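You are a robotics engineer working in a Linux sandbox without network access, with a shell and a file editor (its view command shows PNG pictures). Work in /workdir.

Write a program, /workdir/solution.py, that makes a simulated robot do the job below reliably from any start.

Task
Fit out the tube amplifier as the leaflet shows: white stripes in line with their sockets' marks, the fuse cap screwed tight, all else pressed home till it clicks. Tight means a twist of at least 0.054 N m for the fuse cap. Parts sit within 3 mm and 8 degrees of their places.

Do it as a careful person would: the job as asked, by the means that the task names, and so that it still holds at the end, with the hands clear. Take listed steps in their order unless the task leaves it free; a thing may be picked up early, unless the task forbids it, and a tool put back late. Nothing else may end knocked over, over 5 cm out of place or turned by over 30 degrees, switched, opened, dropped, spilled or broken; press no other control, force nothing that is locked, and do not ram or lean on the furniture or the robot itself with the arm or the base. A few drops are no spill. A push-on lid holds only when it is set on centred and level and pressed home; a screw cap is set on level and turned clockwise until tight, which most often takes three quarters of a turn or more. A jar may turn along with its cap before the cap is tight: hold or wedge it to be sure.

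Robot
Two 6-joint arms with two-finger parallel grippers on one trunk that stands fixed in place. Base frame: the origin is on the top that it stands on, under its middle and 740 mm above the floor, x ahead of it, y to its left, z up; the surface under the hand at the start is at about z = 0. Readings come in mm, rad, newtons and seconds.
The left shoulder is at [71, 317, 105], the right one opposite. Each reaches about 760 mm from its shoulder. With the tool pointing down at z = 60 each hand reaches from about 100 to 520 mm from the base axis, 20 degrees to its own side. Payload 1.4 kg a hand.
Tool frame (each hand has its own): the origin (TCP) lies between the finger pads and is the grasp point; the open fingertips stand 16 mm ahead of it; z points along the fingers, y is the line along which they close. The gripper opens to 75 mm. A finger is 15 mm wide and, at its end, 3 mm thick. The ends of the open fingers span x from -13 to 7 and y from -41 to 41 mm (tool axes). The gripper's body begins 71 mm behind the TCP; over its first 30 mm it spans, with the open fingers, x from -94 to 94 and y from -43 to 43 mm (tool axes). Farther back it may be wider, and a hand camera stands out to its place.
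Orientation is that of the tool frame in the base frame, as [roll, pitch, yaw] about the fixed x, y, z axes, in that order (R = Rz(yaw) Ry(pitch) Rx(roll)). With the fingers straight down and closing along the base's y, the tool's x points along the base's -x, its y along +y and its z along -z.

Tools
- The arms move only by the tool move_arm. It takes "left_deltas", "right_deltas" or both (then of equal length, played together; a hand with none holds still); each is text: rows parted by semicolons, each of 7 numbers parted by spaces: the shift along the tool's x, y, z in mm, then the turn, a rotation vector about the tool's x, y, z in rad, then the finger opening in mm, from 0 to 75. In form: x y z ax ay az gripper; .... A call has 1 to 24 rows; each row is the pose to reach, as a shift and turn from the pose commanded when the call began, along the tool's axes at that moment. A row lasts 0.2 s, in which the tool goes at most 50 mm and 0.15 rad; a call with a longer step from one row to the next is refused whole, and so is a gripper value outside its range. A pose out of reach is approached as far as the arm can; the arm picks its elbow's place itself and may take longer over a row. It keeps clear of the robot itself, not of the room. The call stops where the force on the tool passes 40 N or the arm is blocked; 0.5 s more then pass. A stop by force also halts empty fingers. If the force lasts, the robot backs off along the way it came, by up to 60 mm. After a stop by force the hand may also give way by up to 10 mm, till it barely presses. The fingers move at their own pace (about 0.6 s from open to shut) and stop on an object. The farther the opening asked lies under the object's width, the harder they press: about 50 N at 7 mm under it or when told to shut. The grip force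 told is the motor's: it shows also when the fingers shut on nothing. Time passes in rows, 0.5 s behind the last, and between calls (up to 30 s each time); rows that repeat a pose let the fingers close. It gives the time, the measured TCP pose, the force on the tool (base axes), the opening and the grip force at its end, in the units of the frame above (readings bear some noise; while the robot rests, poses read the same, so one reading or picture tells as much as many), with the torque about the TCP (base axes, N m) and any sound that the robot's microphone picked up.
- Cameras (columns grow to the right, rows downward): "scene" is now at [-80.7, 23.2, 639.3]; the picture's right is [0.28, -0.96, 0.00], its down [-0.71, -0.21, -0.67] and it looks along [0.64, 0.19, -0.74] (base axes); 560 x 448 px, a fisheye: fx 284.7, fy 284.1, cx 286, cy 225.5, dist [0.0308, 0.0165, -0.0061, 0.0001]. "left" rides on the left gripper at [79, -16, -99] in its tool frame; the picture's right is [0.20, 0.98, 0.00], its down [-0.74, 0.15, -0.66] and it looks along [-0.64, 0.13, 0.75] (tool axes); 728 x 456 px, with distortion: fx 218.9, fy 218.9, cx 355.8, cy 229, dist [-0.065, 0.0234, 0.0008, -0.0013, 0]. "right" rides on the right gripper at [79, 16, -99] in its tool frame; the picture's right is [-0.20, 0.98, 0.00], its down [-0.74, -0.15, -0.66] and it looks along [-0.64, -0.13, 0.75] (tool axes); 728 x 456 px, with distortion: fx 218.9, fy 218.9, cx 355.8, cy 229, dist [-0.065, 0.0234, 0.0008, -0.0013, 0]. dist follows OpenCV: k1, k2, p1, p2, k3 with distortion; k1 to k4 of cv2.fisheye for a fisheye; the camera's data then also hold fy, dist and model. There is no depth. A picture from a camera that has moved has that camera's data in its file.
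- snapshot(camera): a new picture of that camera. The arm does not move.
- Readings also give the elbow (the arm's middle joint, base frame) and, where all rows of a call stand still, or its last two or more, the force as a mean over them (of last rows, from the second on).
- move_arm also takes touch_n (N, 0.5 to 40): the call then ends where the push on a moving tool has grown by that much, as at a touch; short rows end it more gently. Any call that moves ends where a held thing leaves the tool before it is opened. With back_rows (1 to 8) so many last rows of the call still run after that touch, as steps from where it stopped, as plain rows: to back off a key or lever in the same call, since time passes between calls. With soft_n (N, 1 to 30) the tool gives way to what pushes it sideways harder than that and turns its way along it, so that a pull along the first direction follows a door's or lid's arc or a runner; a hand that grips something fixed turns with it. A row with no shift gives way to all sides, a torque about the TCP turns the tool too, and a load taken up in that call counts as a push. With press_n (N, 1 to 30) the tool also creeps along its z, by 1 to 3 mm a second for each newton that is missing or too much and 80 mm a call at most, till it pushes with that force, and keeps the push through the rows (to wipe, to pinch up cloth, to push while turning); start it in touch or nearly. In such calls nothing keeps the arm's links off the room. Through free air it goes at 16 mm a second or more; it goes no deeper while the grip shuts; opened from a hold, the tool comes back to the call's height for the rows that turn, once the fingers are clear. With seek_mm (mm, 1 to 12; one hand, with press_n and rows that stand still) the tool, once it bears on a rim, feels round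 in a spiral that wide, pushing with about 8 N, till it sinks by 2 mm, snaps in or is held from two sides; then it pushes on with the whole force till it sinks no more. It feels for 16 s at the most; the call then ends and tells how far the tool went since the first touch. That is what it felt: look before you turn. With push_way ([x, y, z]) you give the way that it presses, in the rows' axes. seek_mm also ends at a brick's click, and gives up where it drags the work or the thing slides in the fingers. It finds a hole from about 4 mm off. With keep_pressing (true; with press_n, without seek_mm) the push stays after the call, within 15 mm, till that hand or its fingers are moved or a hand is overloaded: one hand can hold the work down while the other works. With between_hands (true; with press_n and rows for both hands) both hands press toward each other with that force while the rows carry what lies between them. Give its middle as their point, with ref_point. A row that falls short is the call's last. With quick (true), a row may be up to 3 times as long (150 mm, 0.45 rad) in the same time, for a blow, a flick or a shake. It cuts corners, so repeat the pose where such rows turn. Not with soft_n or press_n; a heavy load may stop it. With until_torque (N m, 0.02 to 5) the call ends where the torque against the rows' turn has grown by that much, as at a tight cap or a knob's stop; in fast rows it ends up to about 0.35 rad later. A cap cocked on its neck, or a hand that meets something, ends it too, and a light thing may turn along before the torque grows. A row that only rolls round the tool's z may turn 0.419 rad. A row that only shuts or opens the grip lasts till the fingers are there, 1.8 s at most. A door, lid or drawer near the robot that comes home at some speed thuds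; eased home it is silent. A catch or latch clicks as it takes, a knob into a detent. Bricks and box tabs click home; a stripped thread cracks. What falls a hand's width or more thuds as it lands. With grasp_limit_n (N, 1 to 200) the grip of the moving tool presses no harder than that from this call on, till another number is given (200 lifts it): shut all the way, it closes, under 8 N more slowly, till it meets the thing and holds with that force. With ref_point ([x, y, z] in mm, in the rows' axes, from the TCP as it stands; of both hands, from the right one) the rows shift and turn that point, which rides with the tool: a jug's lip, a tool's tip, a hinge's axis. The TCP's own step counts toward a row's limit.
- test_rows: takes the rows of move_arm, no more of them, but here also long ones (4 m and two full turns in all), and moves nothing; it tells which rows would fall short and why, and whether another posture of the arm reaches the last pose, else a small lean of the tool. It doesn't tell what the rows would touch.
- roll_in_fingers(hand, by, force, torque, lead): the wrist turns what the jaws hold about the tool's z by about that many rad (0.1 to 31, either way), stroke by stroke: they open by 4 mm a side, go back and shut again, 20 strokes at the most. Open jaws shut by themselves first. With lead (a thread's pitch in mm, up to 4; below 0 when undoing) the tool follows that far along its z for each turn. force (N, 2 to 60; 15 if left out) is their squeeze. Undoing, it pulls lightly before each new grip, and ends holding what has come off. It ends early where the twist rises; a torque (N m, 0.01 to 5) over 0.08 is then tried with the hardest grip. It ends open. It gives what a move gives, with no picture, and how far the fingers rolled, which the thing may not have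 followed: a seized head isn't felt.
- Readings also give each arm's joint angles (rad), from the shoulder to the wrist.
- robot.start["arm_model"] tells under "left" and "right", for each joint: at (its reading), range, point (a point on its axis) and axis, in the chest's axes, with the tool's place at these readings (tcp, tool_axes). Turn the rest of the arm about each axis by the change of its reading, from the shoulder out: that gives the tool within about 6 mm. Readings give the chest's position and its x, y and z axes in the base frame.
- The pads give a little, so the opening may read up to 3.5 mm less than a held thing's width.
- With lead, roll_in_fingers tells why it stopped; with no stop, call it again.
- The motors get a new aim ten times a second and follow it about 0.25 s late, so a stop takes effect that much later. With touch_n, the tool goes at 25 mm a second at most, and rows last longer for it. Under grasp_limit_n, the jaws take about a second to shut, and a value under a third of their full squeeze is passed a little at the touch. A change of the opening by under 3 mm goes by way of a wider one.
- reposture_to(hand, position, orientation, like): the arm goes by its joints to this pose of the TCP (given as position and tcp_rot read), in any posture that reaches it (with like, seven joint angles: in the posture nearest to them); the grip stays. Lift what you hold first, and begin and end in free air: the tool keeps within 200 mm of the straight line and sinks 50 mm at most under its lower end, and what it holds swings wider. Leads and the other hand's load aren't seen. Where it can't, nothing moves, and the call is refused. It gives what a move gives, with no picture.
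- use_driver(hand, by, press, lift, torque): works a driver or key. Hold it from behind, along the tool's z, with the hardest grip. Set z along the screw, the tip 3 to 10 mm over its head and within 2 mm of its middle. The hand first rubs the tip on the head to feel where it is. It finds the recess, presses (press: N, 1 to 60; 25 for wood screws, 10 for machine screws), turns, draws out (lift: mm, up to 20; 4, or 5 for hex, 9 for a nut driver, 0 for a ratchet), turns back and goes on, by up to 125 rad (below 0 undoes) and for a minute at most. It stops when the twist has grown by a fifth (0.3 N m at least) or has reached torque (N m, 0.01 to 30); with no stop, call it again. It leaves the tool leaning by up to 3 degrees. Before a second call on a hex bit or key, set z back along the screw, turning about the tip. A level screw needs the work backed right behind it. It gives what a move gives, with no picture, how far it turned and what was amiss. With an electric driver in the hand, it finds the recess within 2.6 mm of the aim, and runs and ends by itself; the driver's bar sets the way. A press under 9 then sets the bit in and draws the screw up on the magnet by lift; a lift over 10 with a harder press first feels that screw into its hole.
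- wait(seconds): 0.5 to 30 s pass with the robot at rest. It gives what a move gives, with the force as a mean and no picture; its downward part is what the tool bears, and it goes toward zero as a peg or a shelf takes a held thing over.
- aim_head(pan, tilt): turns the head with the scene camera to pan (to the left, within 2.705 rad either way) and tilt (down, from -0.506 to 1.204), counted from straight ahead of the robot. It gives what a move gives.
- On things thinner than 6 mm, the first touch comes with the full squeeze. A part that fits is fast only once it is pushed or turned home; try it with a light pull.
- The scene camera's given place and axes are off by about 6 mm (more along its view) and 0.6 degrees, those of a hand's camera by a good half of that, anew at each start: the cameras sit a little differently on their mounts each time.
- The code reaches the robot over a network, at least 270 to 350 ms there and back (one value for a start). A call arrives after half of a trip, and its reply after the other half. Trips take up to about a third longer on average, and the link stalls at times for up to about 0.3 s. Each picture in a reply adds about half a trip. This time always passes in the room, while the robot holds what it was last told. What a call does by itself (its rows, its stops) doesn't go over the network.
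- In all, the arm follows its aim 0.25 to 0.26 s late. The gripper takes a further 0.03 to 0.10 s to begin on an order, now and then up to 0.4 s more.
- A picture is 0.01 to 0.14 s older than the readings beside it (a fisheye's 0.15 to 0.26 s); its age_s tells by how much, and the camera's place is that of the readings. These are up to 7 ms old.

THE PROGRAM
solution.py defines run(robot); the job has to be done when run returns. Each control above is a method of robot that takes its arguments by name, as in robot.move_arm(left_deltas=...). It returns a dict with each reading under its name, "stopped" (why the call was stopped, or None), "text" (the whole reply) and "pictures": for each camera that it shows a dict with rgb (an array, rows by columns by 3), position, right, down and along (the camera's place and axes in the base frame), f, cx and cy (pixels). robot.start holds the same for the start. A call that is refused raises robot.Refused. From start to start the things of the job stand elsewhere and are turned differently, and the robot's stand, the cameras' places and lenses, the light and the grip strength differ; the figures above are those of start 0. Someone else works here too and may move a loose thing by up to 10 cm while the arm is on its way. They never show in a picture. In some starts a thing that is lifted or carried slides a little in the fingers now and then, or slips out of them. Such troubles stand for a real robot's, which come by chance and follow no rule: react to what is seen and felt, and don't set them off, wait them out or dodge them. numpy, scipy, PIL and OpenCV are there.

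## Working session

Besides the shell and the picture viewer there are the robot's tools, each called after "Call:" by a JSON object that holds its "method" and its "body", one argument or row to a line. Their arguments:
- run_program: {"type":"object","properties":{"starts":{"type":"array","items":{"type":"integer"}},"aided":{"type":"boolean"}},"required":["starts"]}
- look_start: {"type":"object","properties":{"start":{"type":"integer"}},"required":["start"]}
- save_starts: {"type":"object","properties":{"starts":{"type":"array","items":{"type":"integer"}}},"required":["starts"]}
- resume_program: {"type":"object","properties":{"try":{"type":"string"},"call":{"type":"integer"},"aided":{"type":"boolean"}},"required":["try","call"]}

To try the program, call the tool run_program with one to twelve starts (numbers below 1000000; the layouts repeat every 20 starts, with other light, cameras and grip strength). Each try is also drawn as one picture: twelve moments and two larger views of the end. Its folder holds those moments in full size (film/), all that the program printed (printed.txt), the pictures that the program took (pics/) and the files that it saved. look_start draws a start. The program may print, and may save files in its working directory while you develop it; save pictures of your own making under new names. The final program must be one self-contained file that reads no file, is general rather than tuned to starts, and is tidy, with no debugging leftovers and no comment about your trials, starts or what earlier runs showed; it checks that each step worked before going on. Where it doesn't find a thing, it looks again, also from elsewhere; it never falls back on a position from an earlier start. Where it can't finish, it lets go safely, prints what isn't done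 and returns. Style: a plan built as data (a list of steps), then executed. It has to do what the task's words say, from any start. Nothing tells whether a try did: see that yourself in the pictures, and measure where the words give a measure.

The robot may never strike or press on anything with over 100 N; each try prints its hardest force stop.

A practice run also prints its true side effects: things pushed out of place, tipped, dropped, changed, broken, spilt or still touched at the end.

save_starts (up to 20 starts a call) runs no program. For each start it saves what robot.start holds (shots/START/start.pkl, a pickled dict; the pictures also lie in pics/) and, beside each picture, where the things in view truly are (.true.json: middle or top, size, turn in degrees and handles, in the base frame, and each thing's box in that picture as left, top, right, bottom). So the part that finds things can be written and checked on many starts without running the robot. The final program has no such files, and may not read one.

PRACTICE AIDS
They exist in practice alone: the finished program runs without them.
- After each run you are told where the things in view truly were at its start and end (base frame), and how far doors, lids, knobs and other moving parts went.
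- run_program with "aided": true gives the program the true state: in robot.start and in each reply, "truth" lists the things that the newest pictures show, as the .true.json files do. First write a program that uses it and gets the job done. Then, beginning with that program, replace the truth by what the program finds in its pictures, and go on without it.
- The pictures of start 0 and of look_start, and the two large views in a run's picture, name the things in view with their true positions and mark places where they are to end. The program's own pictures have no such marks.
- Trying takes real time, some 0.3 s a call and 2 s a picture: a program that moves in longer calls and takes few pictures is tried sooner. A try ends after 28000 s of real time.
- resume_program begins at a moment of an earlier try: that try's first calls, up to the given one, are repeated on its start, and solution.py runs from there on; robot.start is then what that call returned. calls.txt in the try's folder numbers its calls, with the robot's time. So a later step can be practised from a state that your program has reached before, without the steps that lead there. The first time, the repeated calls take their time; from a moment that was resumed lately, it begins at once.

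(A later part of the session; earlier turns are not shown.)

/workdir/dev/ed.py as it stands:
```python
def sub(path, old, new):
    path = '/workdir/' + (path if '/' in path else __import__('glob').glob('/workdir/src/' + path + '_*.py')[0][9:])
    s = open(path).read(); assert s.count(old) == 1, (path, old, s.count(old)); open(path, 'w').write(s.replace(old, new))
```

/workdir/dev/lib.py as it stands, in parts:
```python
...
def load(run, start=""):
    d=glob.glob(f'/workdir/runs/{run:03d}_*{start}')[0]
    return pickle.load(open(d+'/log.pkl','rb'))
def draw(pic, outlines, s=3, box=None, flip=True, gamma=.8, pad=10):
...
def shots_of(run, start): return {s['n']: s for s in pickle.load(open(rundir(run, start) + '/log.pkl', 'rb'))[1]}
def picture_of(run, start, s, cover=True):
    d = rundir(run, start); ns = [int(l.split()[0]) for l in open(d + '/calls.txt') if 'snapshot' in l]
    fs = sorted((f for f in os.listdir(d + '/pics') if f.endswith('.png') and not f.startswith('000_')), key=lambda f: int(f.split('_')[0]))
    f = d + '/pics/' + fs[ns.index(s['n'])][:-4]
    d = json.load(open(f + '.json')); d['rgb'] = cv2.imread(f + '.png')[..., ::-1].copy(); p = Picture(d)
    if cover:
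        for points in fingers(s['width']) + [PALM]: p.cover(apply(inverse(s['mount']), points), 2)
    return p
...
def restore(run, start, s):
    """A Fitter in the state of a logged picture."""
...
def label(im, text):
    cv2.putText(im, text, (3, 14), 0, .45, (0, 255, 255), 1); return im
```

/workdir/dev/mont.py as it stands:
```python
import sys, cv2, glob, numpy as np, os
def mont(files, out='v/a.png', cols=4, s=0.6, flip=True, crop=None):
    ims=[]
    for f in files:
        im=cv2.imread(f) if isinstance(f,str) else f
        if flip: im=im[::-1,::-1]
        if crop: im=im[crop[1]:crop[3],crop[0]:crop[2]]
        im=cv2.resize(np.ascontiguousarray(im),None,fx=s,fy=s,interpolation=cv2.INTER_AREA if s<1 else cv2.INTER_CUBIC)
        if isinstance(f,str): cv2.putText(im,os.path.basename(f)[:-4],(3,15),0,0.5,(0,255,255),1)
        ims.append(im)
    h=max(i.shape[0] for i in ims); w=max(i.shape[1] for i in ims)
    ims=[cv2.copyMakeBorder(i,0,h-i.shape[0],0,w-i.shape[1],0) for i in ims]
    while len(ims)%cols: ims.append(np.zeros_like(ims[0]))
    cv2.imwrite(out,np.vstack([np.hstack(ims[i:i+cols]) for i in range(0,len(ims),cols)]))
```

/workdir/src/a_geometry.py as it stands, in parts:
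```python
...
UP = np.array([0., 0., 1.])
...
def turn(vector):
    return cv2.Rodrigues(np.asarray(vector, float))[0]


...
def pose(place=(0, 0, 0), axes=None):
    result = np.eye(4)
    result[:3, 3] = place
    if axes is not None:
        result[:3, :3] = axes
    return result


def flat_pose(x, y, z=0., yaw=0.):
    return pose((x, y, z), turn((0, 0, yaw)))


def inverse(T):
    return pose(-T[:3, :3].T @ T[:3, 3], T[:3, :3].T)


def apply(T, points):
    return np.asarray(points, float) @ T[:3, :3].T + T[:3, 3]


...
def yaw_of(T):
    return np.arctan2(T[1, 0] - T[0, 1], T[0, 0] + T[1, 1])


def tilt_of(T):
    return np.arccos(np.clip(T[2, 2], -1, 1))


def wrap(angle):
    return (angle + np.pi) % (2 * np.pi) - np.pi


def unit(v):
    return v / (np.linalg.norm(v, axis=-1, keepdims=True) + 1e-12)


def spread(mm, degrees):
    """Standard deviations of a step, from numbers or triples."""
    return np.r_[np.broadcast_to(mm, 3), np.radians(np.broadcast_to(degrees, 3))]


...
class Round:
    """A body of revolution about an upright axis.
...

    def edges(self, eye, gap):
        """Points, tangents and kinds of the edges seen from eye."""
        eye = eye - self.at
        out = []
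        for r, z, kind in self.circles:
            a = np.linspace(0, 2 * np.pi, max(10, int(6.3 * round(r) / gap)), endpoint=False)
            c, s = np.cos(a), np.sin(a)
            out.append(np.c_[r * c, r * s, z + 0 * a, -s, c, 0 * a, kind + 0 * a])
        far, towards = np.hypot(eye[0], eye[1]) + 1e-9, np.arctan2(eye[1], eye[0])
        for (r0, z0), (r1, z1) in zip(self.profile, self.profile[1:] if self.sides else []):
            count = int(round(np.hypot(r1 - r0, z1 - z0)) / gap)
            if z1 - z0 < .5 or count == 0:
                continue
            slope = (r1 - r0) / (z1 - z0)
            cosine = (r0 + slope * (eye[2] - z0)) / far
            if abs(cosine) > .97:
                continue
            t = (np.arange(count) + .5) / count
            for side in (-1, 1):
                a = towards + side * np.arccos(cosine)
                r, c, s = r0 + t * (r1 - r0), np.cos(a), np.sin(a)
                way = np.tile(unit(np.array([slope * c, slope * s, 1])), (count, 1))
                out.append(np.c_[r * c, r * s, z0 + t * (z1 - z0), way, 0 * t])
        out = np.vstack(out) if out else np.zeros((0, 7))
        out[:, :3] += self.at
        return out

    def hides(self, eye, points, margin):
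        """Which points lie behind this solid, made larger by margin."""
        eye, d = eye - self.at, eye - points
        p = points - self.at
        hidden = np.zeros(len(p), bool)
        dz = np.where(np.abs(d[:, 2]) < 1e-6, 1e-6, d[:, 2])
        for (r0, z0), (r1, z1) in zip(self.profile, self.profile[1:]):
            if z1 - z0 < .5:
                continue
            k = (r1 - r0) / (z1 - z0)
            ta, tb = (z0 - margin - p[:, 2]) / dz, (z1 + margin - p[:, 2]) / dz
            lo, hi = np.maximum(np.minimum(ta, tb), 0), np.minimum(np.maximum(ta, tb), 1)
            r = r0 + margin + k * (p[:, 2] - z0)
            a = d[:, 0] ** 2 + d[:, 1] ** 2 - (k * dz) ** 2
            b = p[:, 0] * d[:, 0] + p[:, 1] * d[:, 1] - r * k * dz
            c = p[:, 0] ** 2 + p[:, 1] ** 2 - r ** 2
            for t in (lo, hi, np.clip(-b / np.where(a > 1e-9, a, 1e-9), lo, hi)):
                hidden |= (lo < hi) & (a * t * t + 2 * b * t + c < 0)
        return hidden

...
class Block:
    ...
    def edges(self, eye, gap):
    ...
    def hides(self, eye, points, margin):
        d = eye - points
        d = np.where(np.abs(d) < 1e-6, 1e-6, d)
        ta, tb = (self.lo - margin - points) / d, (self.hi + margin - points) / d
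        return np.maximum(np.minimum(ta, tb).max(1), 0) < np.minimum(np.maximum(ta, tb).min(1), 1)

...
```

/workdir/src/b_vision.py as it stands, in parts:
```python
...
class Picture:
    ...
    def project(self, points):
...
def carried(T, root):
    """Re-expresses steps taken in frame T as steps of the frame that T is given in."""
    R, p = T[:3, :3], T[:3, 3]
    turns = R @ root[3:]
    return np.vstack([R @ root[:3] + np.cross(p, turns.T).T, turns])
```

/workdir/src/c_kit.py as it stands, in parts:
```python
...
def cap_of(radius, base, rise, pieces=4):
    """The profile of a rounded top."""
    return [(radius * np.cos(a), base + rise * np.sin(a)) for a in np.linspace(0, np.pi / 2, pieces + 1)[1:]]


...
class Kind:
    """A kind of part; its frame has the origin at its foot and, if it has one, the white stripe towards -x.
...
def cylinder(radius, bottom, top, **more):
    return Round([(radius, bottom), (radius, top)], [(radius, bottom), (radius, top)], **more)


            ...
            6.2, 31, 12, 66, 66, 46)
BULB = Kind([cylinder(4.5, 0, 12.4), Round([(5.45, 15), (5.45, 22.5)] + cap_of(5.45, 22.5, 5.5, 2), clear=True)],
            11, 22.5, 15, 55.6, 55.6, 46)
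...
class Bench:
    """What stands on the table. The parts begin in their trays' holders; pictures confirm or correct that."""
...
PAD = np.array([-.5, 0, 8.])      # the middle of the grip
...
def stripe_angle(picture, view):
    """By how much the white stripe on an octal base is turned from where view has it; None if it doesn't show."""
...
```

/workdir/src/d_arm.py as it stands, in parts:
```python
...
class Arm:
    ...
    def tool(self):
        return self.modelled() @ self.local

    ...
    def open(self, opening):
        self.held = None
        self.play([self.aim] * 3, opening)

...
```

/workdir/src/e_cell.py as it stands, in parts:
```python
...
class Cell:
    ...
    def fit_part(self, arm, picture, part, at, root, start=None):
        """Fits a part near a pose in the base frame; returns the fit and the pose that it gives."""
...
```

```bash
cd /workdir && cat > dev/slides.py <<'E'
# true in-hand displacement (relative to the pose as gripped), for all shots with a held part
exec(open('dev/lib.py').read())
def true_hold(s):
    ch=[t for t in s['truth'] or [] if t['name']=='amplifier chassis']
    if not ch or s.get('station')!='chassis': return None
    C=flat_pose(*ch[0]['centre'][:2],0,np.radians(ch[0]['yaw']+90))@flat_pose(-.9,0)
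    part=Bench().parts[s['held']]
    mine=inverse(s['stations'][0])@s['tool']@s['taken']; mid=apply(mine,part.kind.height/2*UP)
    t=min(s['truth'],key=lambda t:np.linalg.norm(apply(inverse(C),t['centre'])-mid))
    d=apply(inverse(C),t['centre'])-mid; tool=inverse(s['stations'][0])@s['tool']
    return t,tool[:3,:3].T@d,t['tilt']-np.degrees(tilt_of(mine)),np.degrees(wrap(np.radians(t['yaw']-ch[0]['yaw'])-yaw_of(mine)))
if __name__=='__main__':
  for run in eval(sys.argv[1]):
    for d in sorted(glob.glob('runs/%03d_start*'%run)):
        st=int(d.split('start')[1]); S=shots_of(run,st); first={}
        for n,s in S.items():
            if s['held']:
                first.setdefault(s['held'],s['taken']); s['taken']=first[s['held']]
                r=true_hold(s)
                if r and (np.abs(r[1]).max()>2.2 or abs(r[2])>2.5 or abs(r[3])>2.5): print(run,st,n,s['held'],'tool xyz',r[1],'tilt %.0f yaw %.0f'%r[2:],'w',s['width'])
E
python3 dev/slides.py "[19]"; python3 dev/slides.py "[18]" | grep -v "18 21"
```

```text
19 28 300 small tube 3 tool xyz [ 1.91 -0.06  2.59] tilt -0 yaw -4 w 19.5
19 28 302 small tube 3 tool xyz [1.33 0.38 2.56] tilt -0 yaw -4 w 19.5
19 28 338 shield 1 tool xyz [2.57 0.42 1.16] tilt -1 yaw -0 w 28.1
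19 28 342 shield 1 tool xyz [2.6  0.34 1.29] tilt -0 yaw -0 w 28.1
19 28 394 shield 3 tool xyz [-0.32  1.   -0.09] tilt -0 yaw 8 w 28.2
19 28 396 shield 3 tool xyz [0.26 0.95 0.24] tilt -1 yaw 8 w 28.2
19 28 400 shield 3 tool xyz [-0.08 -0.06 -0.13] tilt -0 yaw 8 w 28.2
19 28 501 output tube 2 tool xyz [3.05 0.23 8.52] tilt 0 yaw 4 w 37.2
19 28 505 output tube 2 tool xyz [3.25 0.01 7.94] tilt -0 yaw 4 w 37.2
19 30 371 shield 3 tool xyz [-2.97 -0.21 -0.03] tilt -0 yaw -1 w 28.8
19 30 373 shield 3 tool xyz [-2.72 -0.31  0.59] tilt -1 yaw -1 w 28.8
19 30 375 shield 3 tool xyz [-2.74 -0.2   0.31] tilt -0 yaw -1 w 28.8
19 36 44 fuse tool xyz [ 1.21 -0.8   0.75] tilt -0 yaw 3 w 5.3
19 36 46 fuse tool xyz [ 0.48 -0.7   0.81] tilt -0 yaw 3 w 5.3
19 36 294 small tube 3 tool xyz [-0.02 -0.53  1.21] tilt 1 yaw 5 w 19.6
19 36 296 small tube 3 tool xyz [-0.3  -0.93  0.46] tilt -1 yaw 4 w 19.6
19 36 387 shield 3 tool xyz [ 2.36 -0.91 -1.06] tilt 0 yaw 2 w 28.8
19 36 389 shield 3 tool xyz [ 1.28 -0.71 -1.39] tilt -3 yaw 2 w 28.8
19 36 392 shield 3 tool xyz [ 1.72 -0.33 -0.79] tilt -3 yaw 2 w 28.7
18 22 78 dome tool xyz [ 0.12 -0.35  0.99] tilt 1 yaw -3 w 22.1
18 23 23 bulb tool xyz [-0.35  0.24 -0.04] tilt 1 yaw 4 w 10.1
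18 23 25 bulb tool xyz [-0.45  0.93 -0.63] tilt 1 yaw 3 w 10.1
18 23 36 bulb tool xyz [-0.72  0.6  -0.4 ] tilt 1 yaw 3 w 10.1
18 23 39 bulb tool xyz [-0.34  0.7  -0.55] tilt 1 yaw 3 w 10.1
18 23 50 bulb tool xyz [-0.21  1.22  0.42] tilt 1 yaw 3 w 10.1
18 23 54 bulb tool xyz [ 0.15  0.96 -0.03] tilt 1 yaw 3 w 10.1
18 23 56 bulb tool xyz [-0.38  1.07 -0.49] tilt 1 yaw 3 w 10.1
18 23 67 bulb tool xyz [0.34 0.64 0.08] tilt 1 yaw 4 w 10.1
18 23 69 bulb tool xyz [-0.18  1.18  0.43] tilt 1 yaw 3 w 10.1
18 23 72 bulb tool xyz [-0.71  0.52 -0.28] tilt 1 yaw 3 w 10.1
18 23 84 bulb tool xyz [ 0.19  0.57 -0.29] tilt 0 yaw 3 w 10.1
18 23 86 bulb tool xyz [-0.38  1.01  0.18] tilt 1 yaw 3 w 10.1
18 23 96 bulb tool xyz [-0.26  0.8  -0.41] tilt 1 yaw 3 w 10.1
18 23 99 bulb tool xyz [-0.38  1.04 -0.  ] tilt -0 yaw 3 w 10.1
18 23 111 bulb tool xyz [-0.57  0.77  0.02] tilt 0 yaw 3 w 10.1
18 23 116 bulb tool xyz [-0.03  0.05 -0.49] tilt -0 yaw 3 w 10.1
18 23 120 bulb tool xyz [-0.71  0.65 -0.03] tilt 1 yaw 3 w 10.1
18 23 132 bulb tool xyz [-0.46  0.26  0.36] tilt 1 yaw 4 w 10.1
18 23 136 bulb tool xyz [-0.28  1.08 -0.26] tilt -0 yaw 3 w 10.1
18 23 140 bulb tool xyz [-0.44  1.32 -0.24] tilt 1 yaw 3 w 10.1
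18 23 151 bulb tool xyz [0.19 0.58 0.33] tilt -0 yaw 4 w 10.1
18 23 153 bulb tool xyz [-0.69  0.61 -0.09] tilt -0 yaw 4 w 10.1
18 23 155 bulb tool xyz [0.03 0.47 0.09] tilt -0 yaw 3 w 10.1
18 23 166 bulb tool xyz [ 0.11  0.72 -0.28] tilt 1 yaw 3 w 10.1
18 23 168 bulb tool xyz [-0.44  0.64 -0.43] tilt -0 yaw 4 w 10.1
18 23 171 bulb tool xyz [0.2  0.48 0.31] tilt -0 yaw 4 w 10.1
18 23 182 bulb tool xyz [-0.5   1.09 -0.06] tilt 1 yaw 4 w 10.1
18 23 186 bulb tool xyz [-0.29  0.94  0.13] tilt -0 yaw 4 w 10.1
18 23 196 bulb tool xyz [-0.08  1.14  0.34] tilt 1 yaw 4 w 10.1
18 23 198 bulb tool xyz [-0.29  0.88  0.29] tilt -0 yaw 4 w 10.1
18 23 210 bulb tool xyz [-0.72  0.52  0.09] tilt 0 yaw 4 w 10.1
18 23 215 bulb tool xyz [-0.06  0.45 -0.35] tilt 1 yaw 4 w 10.1
18 23 218 bulb tool xyz [-0.16  0.75  0.19] tilt -0 yaw 4 w 10.1
18 23 229 bulb tool xyz [-0.47  0.4  -0.37] tilt 1 yaw 4 w 10.1
18 23 233 bulb tool xyz [0.24 0.97 0.37] tilt -0 yaw 3 w 10.1
18 23 236 bulb tool xyz [-0.02  1.09 -0.32] tilt -0 yaw 4 w 10.1
18 23 248 bulb tool xyz [-0.43  0.87 -0.11] tilt 0 yaw 4 w 10.1
18 23 251 bulb tool xyz [-0.01  0.46 -0.18] tilt 1 yaw 4 w 10.1
18 23 253 bulb tool xyz [-0.35  0.24  0.1 ] tilt -0 yaw 4 w 10.1
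18 23 264 bulb tool xyz [-0.48  0.86  0.39] tilt 1 yaw 4 w 10.1
18 23 267 bulb tool xyz [-0.06  1.1  -0.34] tilt -0 yaw 4 w 10.1
18 23 269 bulb tool xyz [-0.15  0.12 -0.49] tilt -0 yaw 4 w 10.1
18 23 272 bulb tool xyz [-0.05  0.74  0.46] tilt -0 yaw 4 w 10.1
18 23 284 bulb tool xyz [-0.52  0.93  0.14] tilt 0 yaw 4 w 10.1
18 23 286 bulb tool xyz [-0.44  0.24 -0.22] tilt -0 yaw 4 w 10.1
18 23 296 bulb tool xyz [ 0.15  0.55 -0.11] tilt 0 yaw 4 w 10.1
18 23 300 bulb tool xyz [ 0.25  0.63 -0.25] tilt -0 yaw 4 w 10.1
18 23 311 bulb tool xyz [-0.7   0.8  -0.28] tilt 1 yaw 4 w 10.1
18 24 378 shield 3 tool xyz [-0.67  0.55 -2.59] tilt -1 yaw 0 w 29.0
18 24 382 shield 3 tool xyz [-0.52 -0.66 -3.09] tilt 1 yaw 0 w 29.0
```

```bash
cd /workdir && python3 - <<'E'
import glob,re
for d in sorted(glob.glob('runs/019_start*'))+sorted(glob.glob('runs/018_start2[02457]')):
    L=open(d+'/log.txt').read(); a=L.index('INSERT fuse cap'); b=L.index('LEAVE fuse cap'); s=L[a:b]
    s=s[s.index('SINK'):]
    strokes=s.split('SINK')[1:]
    T=[[float(x) for x in re.findall(r'Tz (\S+)',t)] for t in strokes]; T=[t for t in T if t]
    print(d[-2:],'strokes',len(T),'free max',[max(t) for t in T[:-1]],'last',T[-1])
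E
```

```text
28 strokes 6 free max [0.08, 0.1, 0.06, 0.07, 0.17] last [0.37]
29 strokes 6 free max [0.07, 0.07, 0.08, 0.09, 0.09] last [0.3, 0.28]
30 strokes 6 free max [0.07, 0.1, 0.08, 0.1, 0.13] last [0.48]
31 strokes 6 free max [0.1, 0.09, 0.09, 0.09, 0.13] last [0.3, 0.27]
32 strokes 6 free max [0.06, 0.1, 0.07, 0.11, 0.14] last [0.34]
33 strokes 6 free max [0.11, 0.08, 0.11, 0.09, 0.17] last [0.41]
34 strokes 6 free max [0.08, 0.08, 0.1, 0.11, 0.1] last [0.48]
35 strokes 6 free max [0.1, 0.1, 0.09, 0.1, 0.12] last [0.29, 0.2]
36 strokes 6 free max [0.07, 0.08, 0.1, 0.1, 0.13] last [0.28, 0.36]
37 strokes 6 free max [0.1, 0.08, 0.14, 0.11, 0.18] last [0.4]
38 strokes 7 free max [0.09, 0.08, 0.11, 0.09, 0.1, 0.11] last [0.07, 0.06, 0.12, 0.16, 0.41]
39 strokes 6 free max [0.08, 0.08, 0.09, 0.09, 0.14] last [0.34]
20 strokes 5 free max [0.08, 0.1, 0.09, 0.1] last [0.07, 0.09, 0.03, 0.09, -0.04, 0.04, 0.14, 0.42]
22 strokes 5 free max [0.09, 0.08, 0.09, 0.07] last [0.11, 0.04, 0.02, 0.08, 0.08, 0.05, 0.15, 0.45]
24 strokes 6 free max [0.12, 0.07, 0.11, 0.09, 0.14] last [0.47]
25 strokes 6 free max [0.12, 0.1, 0.09, 0.09, 0.19] last [0.3, 0.22]
27 strokes 6 free max [0.06, 0.07, 0.09, 0.09, 0.12] last [0.36]
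```

```bash
cd /workdir && python3 - <<'E'
exec(open('/workdir/dev/lib.py').read())
S=shots_of(19,31)
print([(n,s['hand'][0],s.get('station','')[:5],s['held'],s.get('but')) for n,s in S.items() if n<12 or n>440 or 175<n<240])
E
ls v | head -80
```

```text
[(5, 'l', 'left ', None, []), (7, 'l', 'chass', None, []), (9, 'r', 'right', None, []), (11, 'r', 'chass', None, []), (180, 'l', 'chass', None, ['fuse cap']), (184, 'l', 'right', None, ['knob 1']), (186, 'l', 'right', None, ['knob 1']), (189, 'l', 'right', None, ['knob 1']), (192, 'l', 'chass', 'knob 1', []), (194, 'l', 'chass', 'knob 1', []), (204, 'l', 'chass', None, ['knob 1']), (209, 'r', 'right', None, ['knob 2']), (211, 'r', 'right', None, ['knob 2']), (214, 'r', 'right', None, ['knob 2']), (217, 'r', 'chass', 'knob 2', []), (220, 'r', 'chass', 'knob 2', []), (222, 'r', 'chass', 'knob 2', []), (230, 'r', 'chass', None, ['knob 2']), (235, 'l', 'left ', None, ['small tube 1']), (237, 'l', 'left ', None, ['small tube 1']), (442, 'r', 'chass', 'output tube 1', []), (453, 'r', 'chass', None, ['output tube 1']), (459, 'l', 'right', None, ['output tube 2']), (461, 'l', 'right', None, ['output tube 2']), (465, 'l', 'right', None, ['output tube 2']), (469, 'l', 'chass', 'output tube 2', []), (472, 'l', 'chass', 'output tube 2', []), (481, 'l', 'chass', None, ['output tube 2'])]
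a.png
b.png
p0.txt
p1.txt
```

```bash
cd /workdir && python3 - <<'E'
exec(open('/workdir/dev/lib.py').read())
S=shots_of(19,31)
ims=[]
for n,box in ((211,(230,150,480,400)),(237,(230,100,480,350)),(453,(180,60,530,410))):
    p=picture_of(19,31,S[n]); ims.append(draw(p,[],500/(box[2]-box[0]),box))
mont(ims,'v/a.png',3,1,False)
E
```

```text
(no output)
```

View /workdir/v/a.png

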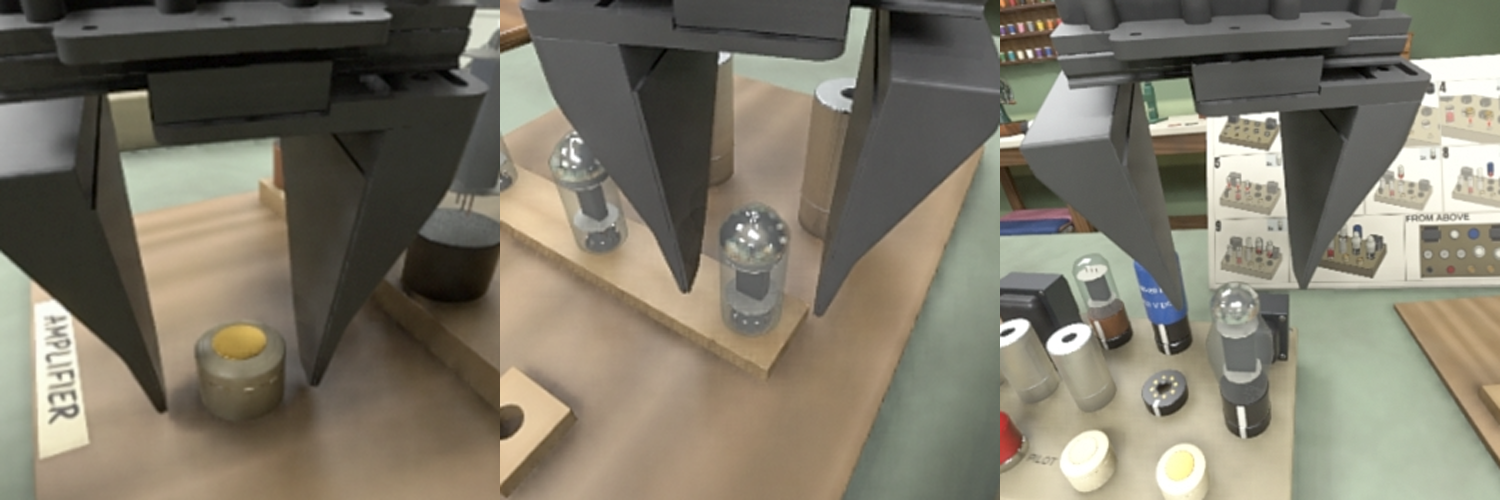

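```bash
cd /workdir && export OMP_NUM_THREADS=1 && cat > dev/collect.py <<'E'
# caches all shots with a held part over the chassis, with the truth
exec(open('dev/lib.py').read()); exec(open('dev/slides.py').read().split("if __name__")[0].split('\n',2)[2])
out=[]
for run in eval(sys.argv[1]):
    for d in sorted(glob.glob('runs/%03d_start*'%run)):
        st=int(d.split('start')[1]); S=shots_of(run,st); first={}; count={}
        for n,s in S.items():
            if s['held'] and s.get('station')=='chassis':
                first.setdefault(s['held'],s['taken']); s['taken']=first[s['held']]; count[s['held']]=count.get(s['held'],0)+1
                r=true_hold(s)
                if r and count[s['held']]<=5: out.append(dict(run=run,st=st,n=n,s={k:v for k,v in s.items() if k not in('truth',)},d=r[1],tilt=r[2],yaw=r[3]))
pickle.dump(out,open('v/held.pkl','wb')); print(len(out))
E
python3 dev/collect.py "[18,19]"
cat > dev/stripe.py <<'E'
exec(open('dev/lib.py').read())
D=[d for d in pickle.load(open('v/held.pkl','rb')) if d['s']['held'][:3] in('rec','cap','out')]
R=[]
for d in D:
    F,arm,pic=restore(d['run'],d['st'],d['s']); view=inverse(arm.mount)@arm.hold; eye=inverse(view)[:3,3]
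    a=stripe_angle(pic,view); th=np.degrees(wrap(np.arctan2(eye[1],eye[0])-np.pi))
    R.append((d['s']['held'][0],d['st'],d['n'],th,np.degrees(np.arctan2(eye[2]-22,np.hypot(*eye[:2]))),np.nan if a is None else np.degrees(a)-d['yaw']))
for k in 'rco':
    A=np.array([r[1:] for r in R if r[0]==k])
    for lo in range(-80,80,10):
        m=(A[:,2]>=lo)&(A[:,2]<lo+10)
        if m.any(): print(k,lo,m.sum(),'elev %.0f'%A[m,3].mean(),'none',np.isnan(A[m,4]).sum(),'err %.1f sd %.1f max %.1f'%(np.nanmean(A[m,4]),np.nanstd(A[m,4]),np.nanmax(np.abs(A[m,4]))))
E
python3 dev/stripe.py 2>/dev/null
```

```text
759
r -70 3 elev 27 none 0 err 4.1 sd 0.1 max 4.3
r -50 35 elev 37 none 0 err 3.7 sd 0.6 max 5.2
c 0 46 elev 23 none 0 err -0.2 sd 0.3 max 1.0
o -50 2 elev 25 none 0 err 3.5 sd 0.0 max 3.6
o -40 13 elev 20 none 0 err 1.0 sd 0.6 max 1.9
o -30 4 elev 14 none 0 err -0.6 sd 0.2 max 0.8
o -20 3 elev 25 none 0 err 1.8 sd 0.2 max 2.0
o 0 9 elev 37 none 0 err -0.2 sd 0.3 max 0.7
o 10 17 elev 46 none 0 err -0.5 sd 0.5 max 1.3
o 20 9 elev 50 none 0 err -0.8 sd 0.3 max 1.4
o 30 3 elev 45 none 0 err -1.7 sd 0.1 max 1.9
o 40 7 elev 46 none 0 err -3.9 sd 1.3 max 5.9
o 50 16 elev 42 none 1 err -4.1 sd 2.4 max 11.1
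```

```bash
cd /workdir && export OMP_NUM_THREADS=1 && cat > dev/stripe2.py <<'E'
exec(open('dev/lib.py').read())
D=[d for d in pickle.load(open('v/held.pkl','rb')) if d['s']['held'][:3] in('rec','cap','out')]
R=[]; radii=(16.2,16.5,16.8)
for d in D:
    F,arm,pic=restore(d['run'],d['st'],d['s']); view=inverse(arm.mount)@arm.hold; eye=inverse(view)[:3,3]
    th=np.degrees(wrap(np.arctan2(eye[1],eye[0])-np.pi)); e=[]
    for BASE_RADIUS in radii:
        a=stripe_angle(pic,view); e.append(np.nan if a is None else np.degrees(a)-d['yaw'])
    R.append((d['s']['held'][0],d['st'],d['n'],th,*e))
    if not abs(e[1])<2.2: print(R[-1])
for k in 'rco':
    A=np.array([r[1:] for r in R if r[0]==k])
    for lo in range(-80,80,10):
        m=(A[:,2]>=lo)&(A[:,2]<lo+10)
        if m.any(): print(k,lo,m.sum(),np.nanmean(A[m,3:],0),np.nanstd(A[m,3:],0))
E
python3 dev/stripe2.py 2>/dev/null
```

```text
('o', 28, 501, np.float64(52.13319730871488), np.float64(1.672203029697609), np.float64(2.5138773197250646), np.float64(3.1044701284463962))
('o', 28, 505, np.float64(51.94472285149171), np.float64(1.7829237543017955), np.float64(3.1718900306599354), np.float64(4.402977059974393))
('o', 29, 453, np.float64(52.70439866167737), np.float64(1.2648924297841844), np.float64(2.999865632842641), np.float64(4.549675649485458))
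('o', 29, 455, np.float64(52.76739472344357), np.float64(0.6034935199196337), np.float64(2.2818841658838194), np.float64(3.920448420775732))
('o', 29, 457, np.float64(52.69789638591721), np.float64(1.08181034639415), np.float64(2.7470703576749247), np.float64(4.351214467735145))
('o', 33, 503, np.float64(51.22123596318808), np.float64(-6.458647289390731), np.float64(-4.309000012587594), np.float64(-2.4311616712979083))
('o', 33, 508, np.float64(50.887599843169056), np.float64(0.9207252887723917), np.float64(2.3933766258690863), np.float64(3.8200044555278527))
('o', 36, 499, np.float64(51.73406606576139), np.float64(0.9471888035136231), np.float64(2.5400139610651244), np.float64(4.075944986921276))
r -70 3 [ 1.48 -1.59 -4.3 ] [0.18 0.25 0.16]
r -50 35 [ 1.16 -0.11 -1.29] [0.54 0.52 0.51]
c 0 46 [0.04 0.17 0.3 ] [0.33 0.33 0.33]
o -50 2 [ 0.97 -0.31 -1.52] [0.07 0.03 0.05]
o -40 13 [-0.55 -1.34 -2.08] [0.6  0.6  0.61]
o -30 4 [-1.51 -1.99 -2.47] [0.19 0.18 0.17]
o -20 3 [0.94 0.53 0.11] [0.16 0.17 0.17]
o 0 9 [-0.11 -0.04  0.02] [0.37 0.39 0.4 ]
o 10 17 [0.01 0.27 0.52] [0.45 0.44 0.43]
o 20 9 [0.19 0.69 1.16] [0.3  0.29 0.3 ]
o 30 3 [-0.13  0.67  1.43] [0.15 0.16 0.16]
o 40 7 [-1.4  -0.16  1.01] [1.12 1.03 0.94]
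o 50 16 [-0.23  1.41  2.92] [1.98 1.79 1.66]
```

```bash
cd /workdir && export OMP_NUM_THREADS=1 && cat > dev/slidetest.py <<'E'
exec(open('dev/lib.py').read())
D=pickle.load(open('v/held.pkl','rb')); k=int(sys.argv[1]); R=[]
drops=np.arange(-13.5,13.6,1.5)
for d in D[k::2]:
    if d['run']==18 and d['st'] in (21,23): continue
    F,arm,pic=restore(d['run'],d['st'],d['s']); part=arm.held
    pad=inverse(arm.taken)@pose(PAD); pad[:3,:3]=turn((0,0,np.arctan2(-pad[0,1],pad[1,1])))
    root=carried(pad,np.diag(spread((.45,.25,.6),(.3,.7,.01))))
    out=[]
    for z in drops:
        at=arm.tool@arm.taken@pose(z*UP)
        f,found=F.fit_part(arm,pic,part,at,root); out.append((f.support,f.count,(inverse(arm.tool@arm.taken)@found)[2,3]))
    true=(inverse(arm.taken)[:3,:3]@d['d'])[2]
    R.append((part.name,d['run'],d['st'],d['n'],true,np.array(out)))
pickle.dump(R,open('v/slide%d.pkl'%k,'wb'))
E
(python3 dev/slidetest.py 0 & python3 dev/slidetest.py 1; wait); python3 - <<'E'
import pickle,numpy as np,collections
np.set_printoptions(precision=2,suppress=True,linewidth=200)
R=pickle.load(open('/workdir/v/slide0.pkl','rb'))+pickle.load(open('/workdir/v/slide1.pkl','rb'))
K=collections.defaultdict(list)
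for r in R: K[r[0].rstrip(' 123')].append(r)
for k,rs in K.items():
    A=np.array([r[5] for r in rs]); print(k,len(rs),'\n  sup',A[:,:,0].mean(0),'\n  n  ',A[:,:,1].mean(0).round())
    best=A[:,:,0].argmax(1); err=np.array([a[b,2]-r[4] for a,b,r in zip(A,best,rs)])
    print('  err of best: <1.5: %.2f'%(np.abs(err)<1.5).mean(), 'bad', np.round(err[np.abs(err)>=1.5],1)[:25])
E
```

```text
bulb 45 
  sup [0.35 0.51 0.53 0.48 0.38 0.24 0.2  0.32 0.48 0.6  0.65 0.65 0.55 0.29 0.09 0.14 0.4  0.47 0.49] 
  n   [33. 30. 30. 30. 30. 29. 19. 22. 20. 18. 17. 16. 15. 15. 13. 10. 10. 10.  9.]
  err of best: <1.5: 0.27 bad [ 14.7 -10.   -9.2  12.5   1.5   2.5  12.8 -11.  -11.1   1.9  12.5   2.3   3.2   2.8   3.1  13.8   3.7  -9.7   3.5  14.5   1.9   1.7   1.8 -11.3   1.9]
fuse 43 
  sup [0.52 0.51 0.51 0.54 0.62 0.64 0.6  0.67 0.73 0.74 0.7  0.55 0.66 0.66 0.5  0.42 0.18 0.15 0.14] 
  n   [43. 41. 39. 40. 39. 39. 36. 36. 34. 33. 31. 21. 18. 16. 14. 13.  8.  3.  2.]
  err of best: <1.5: 0.49 bad [ 6.4  4.9  6.5  6.6  6.8  6.1  6.8 13.7 -6.1  5.9  5.5  6.2  4.2 -4.3  5.7  6.   6.5  5.9  5.   6.3  6.7 -1.6]
dome 60 
  sup [0.32 0.34 0.36 0.36 0.37 0.4  0.46 0.48 0.49 0.5  0.5  0.47 0.43 0.45 0.47 0.47 0.45 0.4  0.3 ] 
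  n   [98. 96. 92. 88. 83. 77. 68. 64. 63. 62. 61. 58. 48. 45. 45. 44. 43. 43. 43.]
  err of best: <1.5: 0.48 bad [-3.1 -4.2  9.1 -3.4  9.1  8.5  1.6 -2.3 -2.3  1.8  8.  -3.7  1.9  9.3  9.6  7.7 -4.1  9.2  8.6  8.3  1.9  8.9 -2.6  1.6  7.4]
fuse cap 61 
  sup [0.2  0.2  0.23 0.3  0.35 0.4  0.49 0.57 0.61 0.61 0.58 0.5  0.39 0.25 0.19 0.16 0.16 0.17 0.26] 
  n   [83. 78. 73. 67. 63. 59. 58. 57. 57. 57. 56. 55. 55. 52. 51. 50. 49. 49. 48.]
  err of best: <1.5: 0.85 bad [-1.8 -2.  -1.8 -2.   1.7 -1.5 -2.5 -1.9 -1.5]
knob 87 
  sup [0.25 0.25 0.25 0.25 0.24 0.37 0.57 0.67 0.69 0.72 0.72 0.71 0.55 0.3  0.26 0.26 0.28 0.3  0.32] 
  n   [161. 155. 152. 149. 146. 134. 125. 121. 120. 119. 118. 118. 112. 107. 105. 104. 102.  99.  97.]
  err of best: <1.5: 0.99 bad [1.6]
small tube 103 
  sup [0.36 0.35 0.34 0.33 0.31 0.35 0.42 0.49 0.51 0.51 0.51 0.49 0.39 0.29 0.28 0.3  0.31 0.31 0.3 ] 
  n   [128. 126. 127. 127. 137. 141. 130. 122. 118. 117. 115. 113. 107.  94.  84.  82.  82.  80.  80.]
  err of best: <1.5: 0.88 bad [ -2.5  -2.  -13.4   1.7  -1.5 -13.  -12.2   2.    2.2 -11.9 -12.2 -12.2]
shield 181 
  sup [0.33 0.33 0.34 0.35 0.38 0.4  0.44 0.58 0.67 0.68 0.66 0.63 0.57 0.4  0.35 0.35 0.33 0.33 0.34] 
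  n   [206. 202. 199. 196. 192. 189. 186. 180. 177. 177. 177. 176. 175. 170. 167. 164. 159. 153. 149.]
  err of best: <1.5: 0.96 bad [ 1.7 -1.5  1.6  1.6  1.6  2.2  2.4]
rectifier 38 
  sup [0.29 0.28 0.26 0.26 0.26 0.31 0.57 0.65 0.66 0.67 0.67 0.68 0.53 0.41 0.31 0.3  0.31 0.32 0.32] 
  n   [336. 336. 336. 335. 332. 328. 320. 319. 320. 321. 322. 322. 317. 308. 293. 282. 272. 264. 259.]
  err of best: <1.5: 1.00 bad []
capacitor 46 
  sup [0.31 0.25 0.26 0.28 0.29 0.3  0.33 0.81 0.81 0.82 0.82 0.82 0.81 0.53 0.4  0.37 0.35 0.32 0.31] 
  n   [266. 262. 259. 257. 252. 248. 240. 209. 209. 207. 204. 204. 204. 200. 196. 193. 190. 186. 183.]
  err of best: <1.5: 1.00 bad []
output tube 83 
  sup [0.26 0.27 0.28 0.28 0.29 0.32 0.52 0.58 0.59 0.59 0.59 0.59 0.52 0.38 0.29 0.29 0.29 0.29 0.28] 
  n   [423. 420. 420. 418. 416. 410. 402. 399. 399. 399. 399. 398. 396. 393. 390. 386. 385. 385. 384.]
  err of best: <1.5: 0.99 bad [-1.6]
```

```bash
cd /workdir && export OMP_NUM_THREADS=1 && python3 - <<'E'
exec(open('dev/lib.py').read())
D=pickle.load(open('v/held.pkl','rb')); ims=[]
for name in ('bulb','fuse','dome','small tube 2'):
    seen=set(); row=[]
    for d in D:
        if d['s']['held']==name and d['run']==19 and d['st'] not in seen and len(seen)<4:
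            if d['st'] in (28,30,33,37) and sum(e['s']['held']==name and e['st']==d['st'] and e['n']<d['n'] for e in D)==(d['st']%2):
                seen.add(d['st']); F,arm,pic=restore(d['run'],d['st'],d['s']); part=arm.held
                fit,_=F.fit_part(arm,pic,part,arm.tool@arm.taken,np.diag(spread(.01,.01)))
                c=pic.project(apply(inverse(arm.mount)@arm.taken,part.kind.height*.3*UP)).astype(int); r=36 if name in('bulb','fuse') else 50
                box=(c[0]-r,c[1]-r,c[0]+r,c[1]+r)
                for o in ([],[(fit.outline.pixels,fit.weight)]): ims.append(label(draw(pic,o,95/r,box,gamma=.7),'%d:%d'%(d['st'],d['n'])))
mont(ims,'v/a.png',8,1,False)
E
```

```text
(no output)
```

View /workdir/v/a.png

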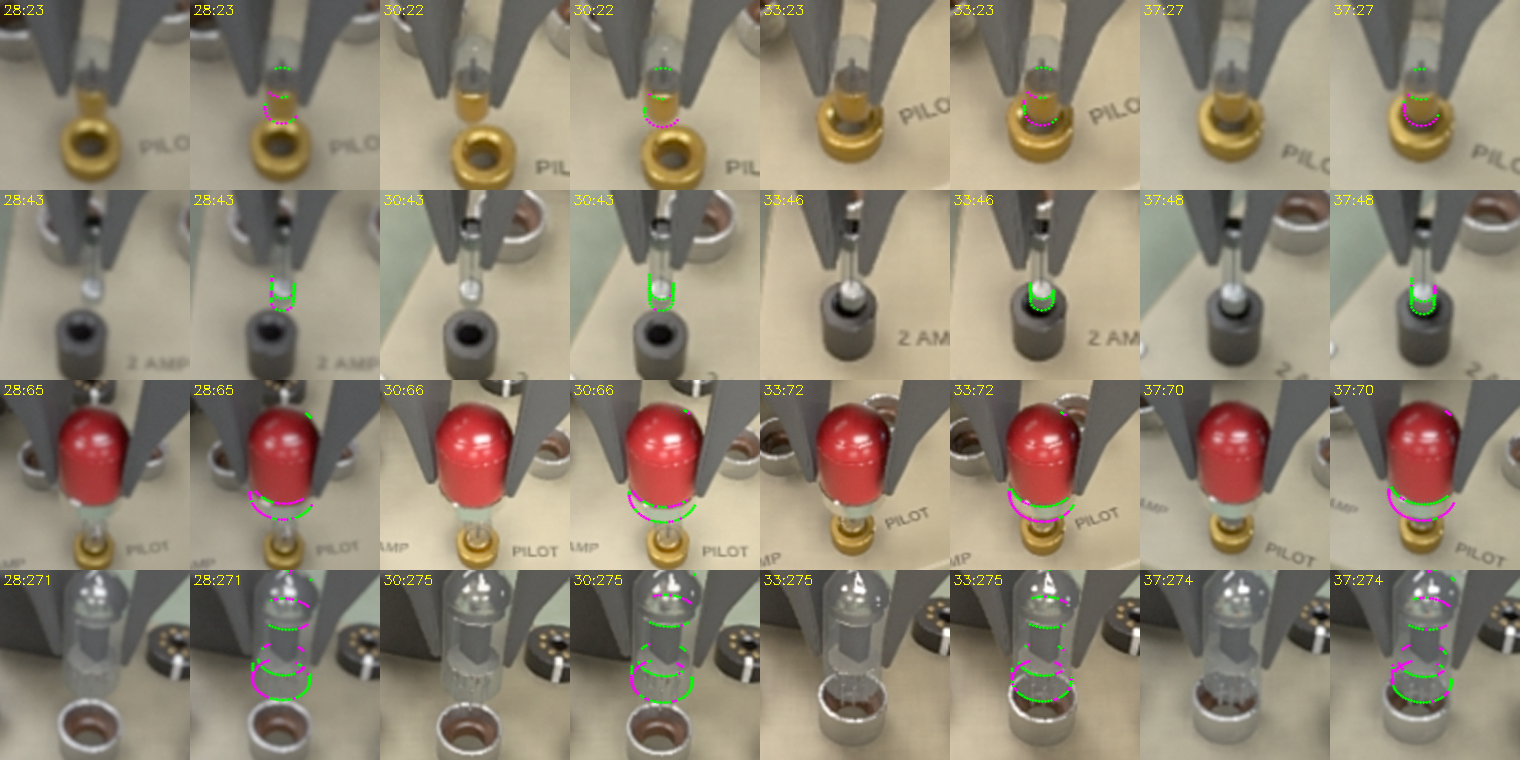

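```bash
cd /workdir && export OMP_NUM_THREADS=1 && cp -r src v/src_019 && python3 - <<'E'
exec(open('/workdir/dev/ed.py').read())
s=open('src/a_geometry.py').read()
a=s.index('    def edges(self, eye, gap):\n        """Points, tangents'); b=s.index('    def hides(self, eye, points, margin):\n        """Which')
new='''    def edges(self, eye, gap):
        """Points, tangents and kinds of the edges seen from eye."""
        eye, out, last = eye - self.at, [np.zeros((0, 7))], None

        def arc(r, z, first, span, count, kind=0):
            a = first + span * (np.arange(count) + .5) / max(count, 1)
            c, s = np.cos(a), np.sin(a)
            out.append(np.c_[r * c, r * s, z + 0 * a, -s, c, 0 * a, kind + 0 * a])

        for r, z, kind in self.circles:
            arc(r, z, 0, 2 * np.pi, max(10, int(6.3 * round(r) / gap)), kind)
        far, towards = np.hypot(eye[0], eye[1]) + 1e-9, np.arctan2(eye[1], eye[0])
        for (r0, z0), (r1, z1) in zip(self.profile, self.profile[1:] if self.sides else []):
            slope = (r1 - r0) / max(z1 - z0, .01)
            limb = np.arccos(np.clip((r0 + slope * (eye[2] - z0)) / far, -1, 1))
            count = int(round(np.hypot(r1 - r0, z1 - z0)) / gap) if 0 < limb < np.pi else 0
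            t = (np.arange(count) + .5) / max(count, 1)
            for side in (-1, 1):
                r, c, s = r0 + t * (r1 - r0), np.cos(towards + side * limb), np.sin(towards + side * limb)
                way = np.tile(unit(np.array([slope * c, slope * s, 1])), (count, 1))
                out.append(np.c_[r * c, r * s, z0 + t * (z1 - z0), way, 0 * t])
                if last is not None and limb > last:
                    arc(r0, z0, towards + side * last, side * (limb - last), int(r0 * (limb - last) / gap))
            last = limb
        out = np.vstack(out)
        out[:, :3] += self.at
        return out

'''
open('src/a_geometry.py','w').write(s[:a]+new+s[b:])
E
cat > dev/bulbfit.py <<'E'
exec(open('dev/lib.py').read())
D=[d for d in pickle.load(open('v/held.pkl','rb')) if d['s']['held']=='bulb' and d['run']==19]
X=[restore(d['run'],d['st'],d['s']) for d in D]
for r in (4.1,4.4):
  for z0 in (0,1.5,2.5,3.5):
    for z1 in (12.4,):
        BULB.solids[0]=cylinder(r,z0,z1); o=[]
        for F,arm,pic in X:
            f,found=F.fit_part(arm,pic,arm.held,arm.tool@arm.taken,np.diag(spread((.4,.4,.3),(.3,.3,.01))))
            rows=f.outline.rows; low=np.abs(rows[:,2]-z0)<.01; up=np.abs(rows[:,2]-z1)<.01
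            o.append((f.support,f.count,f.weight[low].mean(),f.weight[up].mean(),f.weight[rows[:,2]>14].mean() if (rows[:,2]>14).any() else np.nan))
        print(r,z0,z1,np.nanmean(o,0))
E
python3 dev/bulbfit.py 2>&1 | grep -v Warn
```

```text
4.1 0 12.4 [ 0.67 25.37  0.7   0.73  0.38]
4.1 1.5 12.4 [ 0.61 23.7   0.69  0.51  0.54]
4.1 2.5 12.4 [ 0.52 21.85  0.51  0.51  0.51]
4.1 3.5 12.4 [ 0.44 20.33  0.26  0.6   0.41]
4.4 0 12.4 [ 0.56 23.63  0.55  0.62  0.4 ]
4.4 1.5 12.4 [ 0.65 21.96  0.75  0.57  0.54]
4.4 2.5 12.4 [ 0.6  21.04  0.69  0.52  0.57]
4.4 3.5 12.4 [ 0.48 19.74  0.43  0.49  0.55]
```

```bash
cd /workdir && export OMP_NUM_THREADS=1 && python3 - <<'E'
exec(open('/workdir/dev/ed.py').read())
sub('c', "BULB = Kind([cylinder(4.5, 0, 12.4), Round([(5.45, 15), (5.45, 22.5)] + cap_of(5.45, 22.5, 5.5, 2), clear=True)],",
 "BULB = Kind([cylinder(4.3, 1, 12.4), Round([(5.45, 15), (5.45, 22.5)] + cap_of(5.45, 22.5, 5.5, 3), clear=True)],")
E
cat > dev/slidesum.py <<'E'
import pickle,numpy as np,collections
np.set_printoptions(precision=2,suppress=True,linewidth=200)
R=pickle.load(open('/workdir/v/slide0.pkl','rb'))+pickle.load(open('/workdir/v/slide1.pkl','rb'))
K=collections.defaultdict(list); drops=np.arange(-13.5,13.6,1.5)
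for r in R: K[r[0].rstrip(' 123')].append(r)
for k,rs in K.items():
    A=np.array([r[5] for r in rs]); T=np.array([r[4] for r in rs]); print(k,len(rs),'sup',A[:,6:13,0].mean(0),'n',A[:,9,1].mean().round())
    # margin of the true hypothesis over the best wrong one (more than 3 mm off)
    right=np.abs(A[:,:,2]-T[:,None])<1.6; wrong=np.abs(A[:,:,2]-T[:,None])>3
    S=(A[:,:,0]*A[:,:,1]+.3*15)/(A[:,:,1]+15)
    m=np.where(right,S,0).max(1)-np.where(wrong&(drops<3.1),S,0).max(1)
    print('    margin pct',np.percentile(m,[0,2,10,50]),' right sup',np.percentile(np.where(right,S,0).max(1),[0,10,50]))
E
(python3 dev/slidetest.py 0 & python3 dev/slidetest.py 1; wait); python3 dev/slidesum.py
```

```text
bulb 45 sup [0.26 0.45 0.59 0.64 0.64 0.59 0.46] n 21.0
    margin pct [-0.03 -0.03 -0.    0.05]  right sup [0.37 0.44 0.5 ]
fuse 43 sup [0.59 0.68 0.73 0.74 0.71 0.56 0.63] n 33.0
    margin pct [-0.02 -0.    0.02  0.06]  right sup [0.47 0.49 0.61]
dome 60 sup [0.42 0.5  0.54 0.56 0.56 0.54 0.46] n 76.0
    margin pct [0.02 0.05 0.09 0.14]  right sup [0.38 0.44 0.52]
fuse cap 61 sup [0.62 0.65 0.66 0.65 0.62 0.55 0.48] n 74.0
    margin pct [-0.06 -0.01  0.04  0.23]  right sup [0.36 0.53 0.6 ]
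knob 87 sup [0.54 0.65 0.67 0.69 0.7  0.69 0.54] n 135.0
    margin pct [0.05 0.1  0.22 0.35]  right sup [0.48 0.57 0.67]
small tube 103 sup [0.41 0.48 0.49 0.5  0.49 0.48 0.41] n 128.0
    margin pct [-0.03 -0.01  0.02  0.12]  right sup [0.37 0.42 0.48]
shield 181 sup [0.44 0.58 0.67 0.68 0.65 0.63 0.57] n 177.0
    margin pct [0.02 0.1  0.17 0.26]  right sup [0.42 0.54 0.66]
rectifier 38 sup [0.57 0.66 0.66 0.67 0.67 0.68 0.52] n 333.0
    margin pct [0.27 0.28 0.31 0.36]  right sup [0.57 0.63 0.66]
capacitor 46 sup [0.33 0.81 0.81 0.82 0.82 0.82 0.82] n 207.0
    margin pct [0.36 0.36 0.4  0.45]  right sup [0.71 0.74 0.79]
output tube 83 sup [0.52 0.57 0.58 0.59 0.59 0.59 0.52] n 402.0
    margin pct [0.   0.13 0.22 0.27]  right sup [0.52 0.53 0.58]
```

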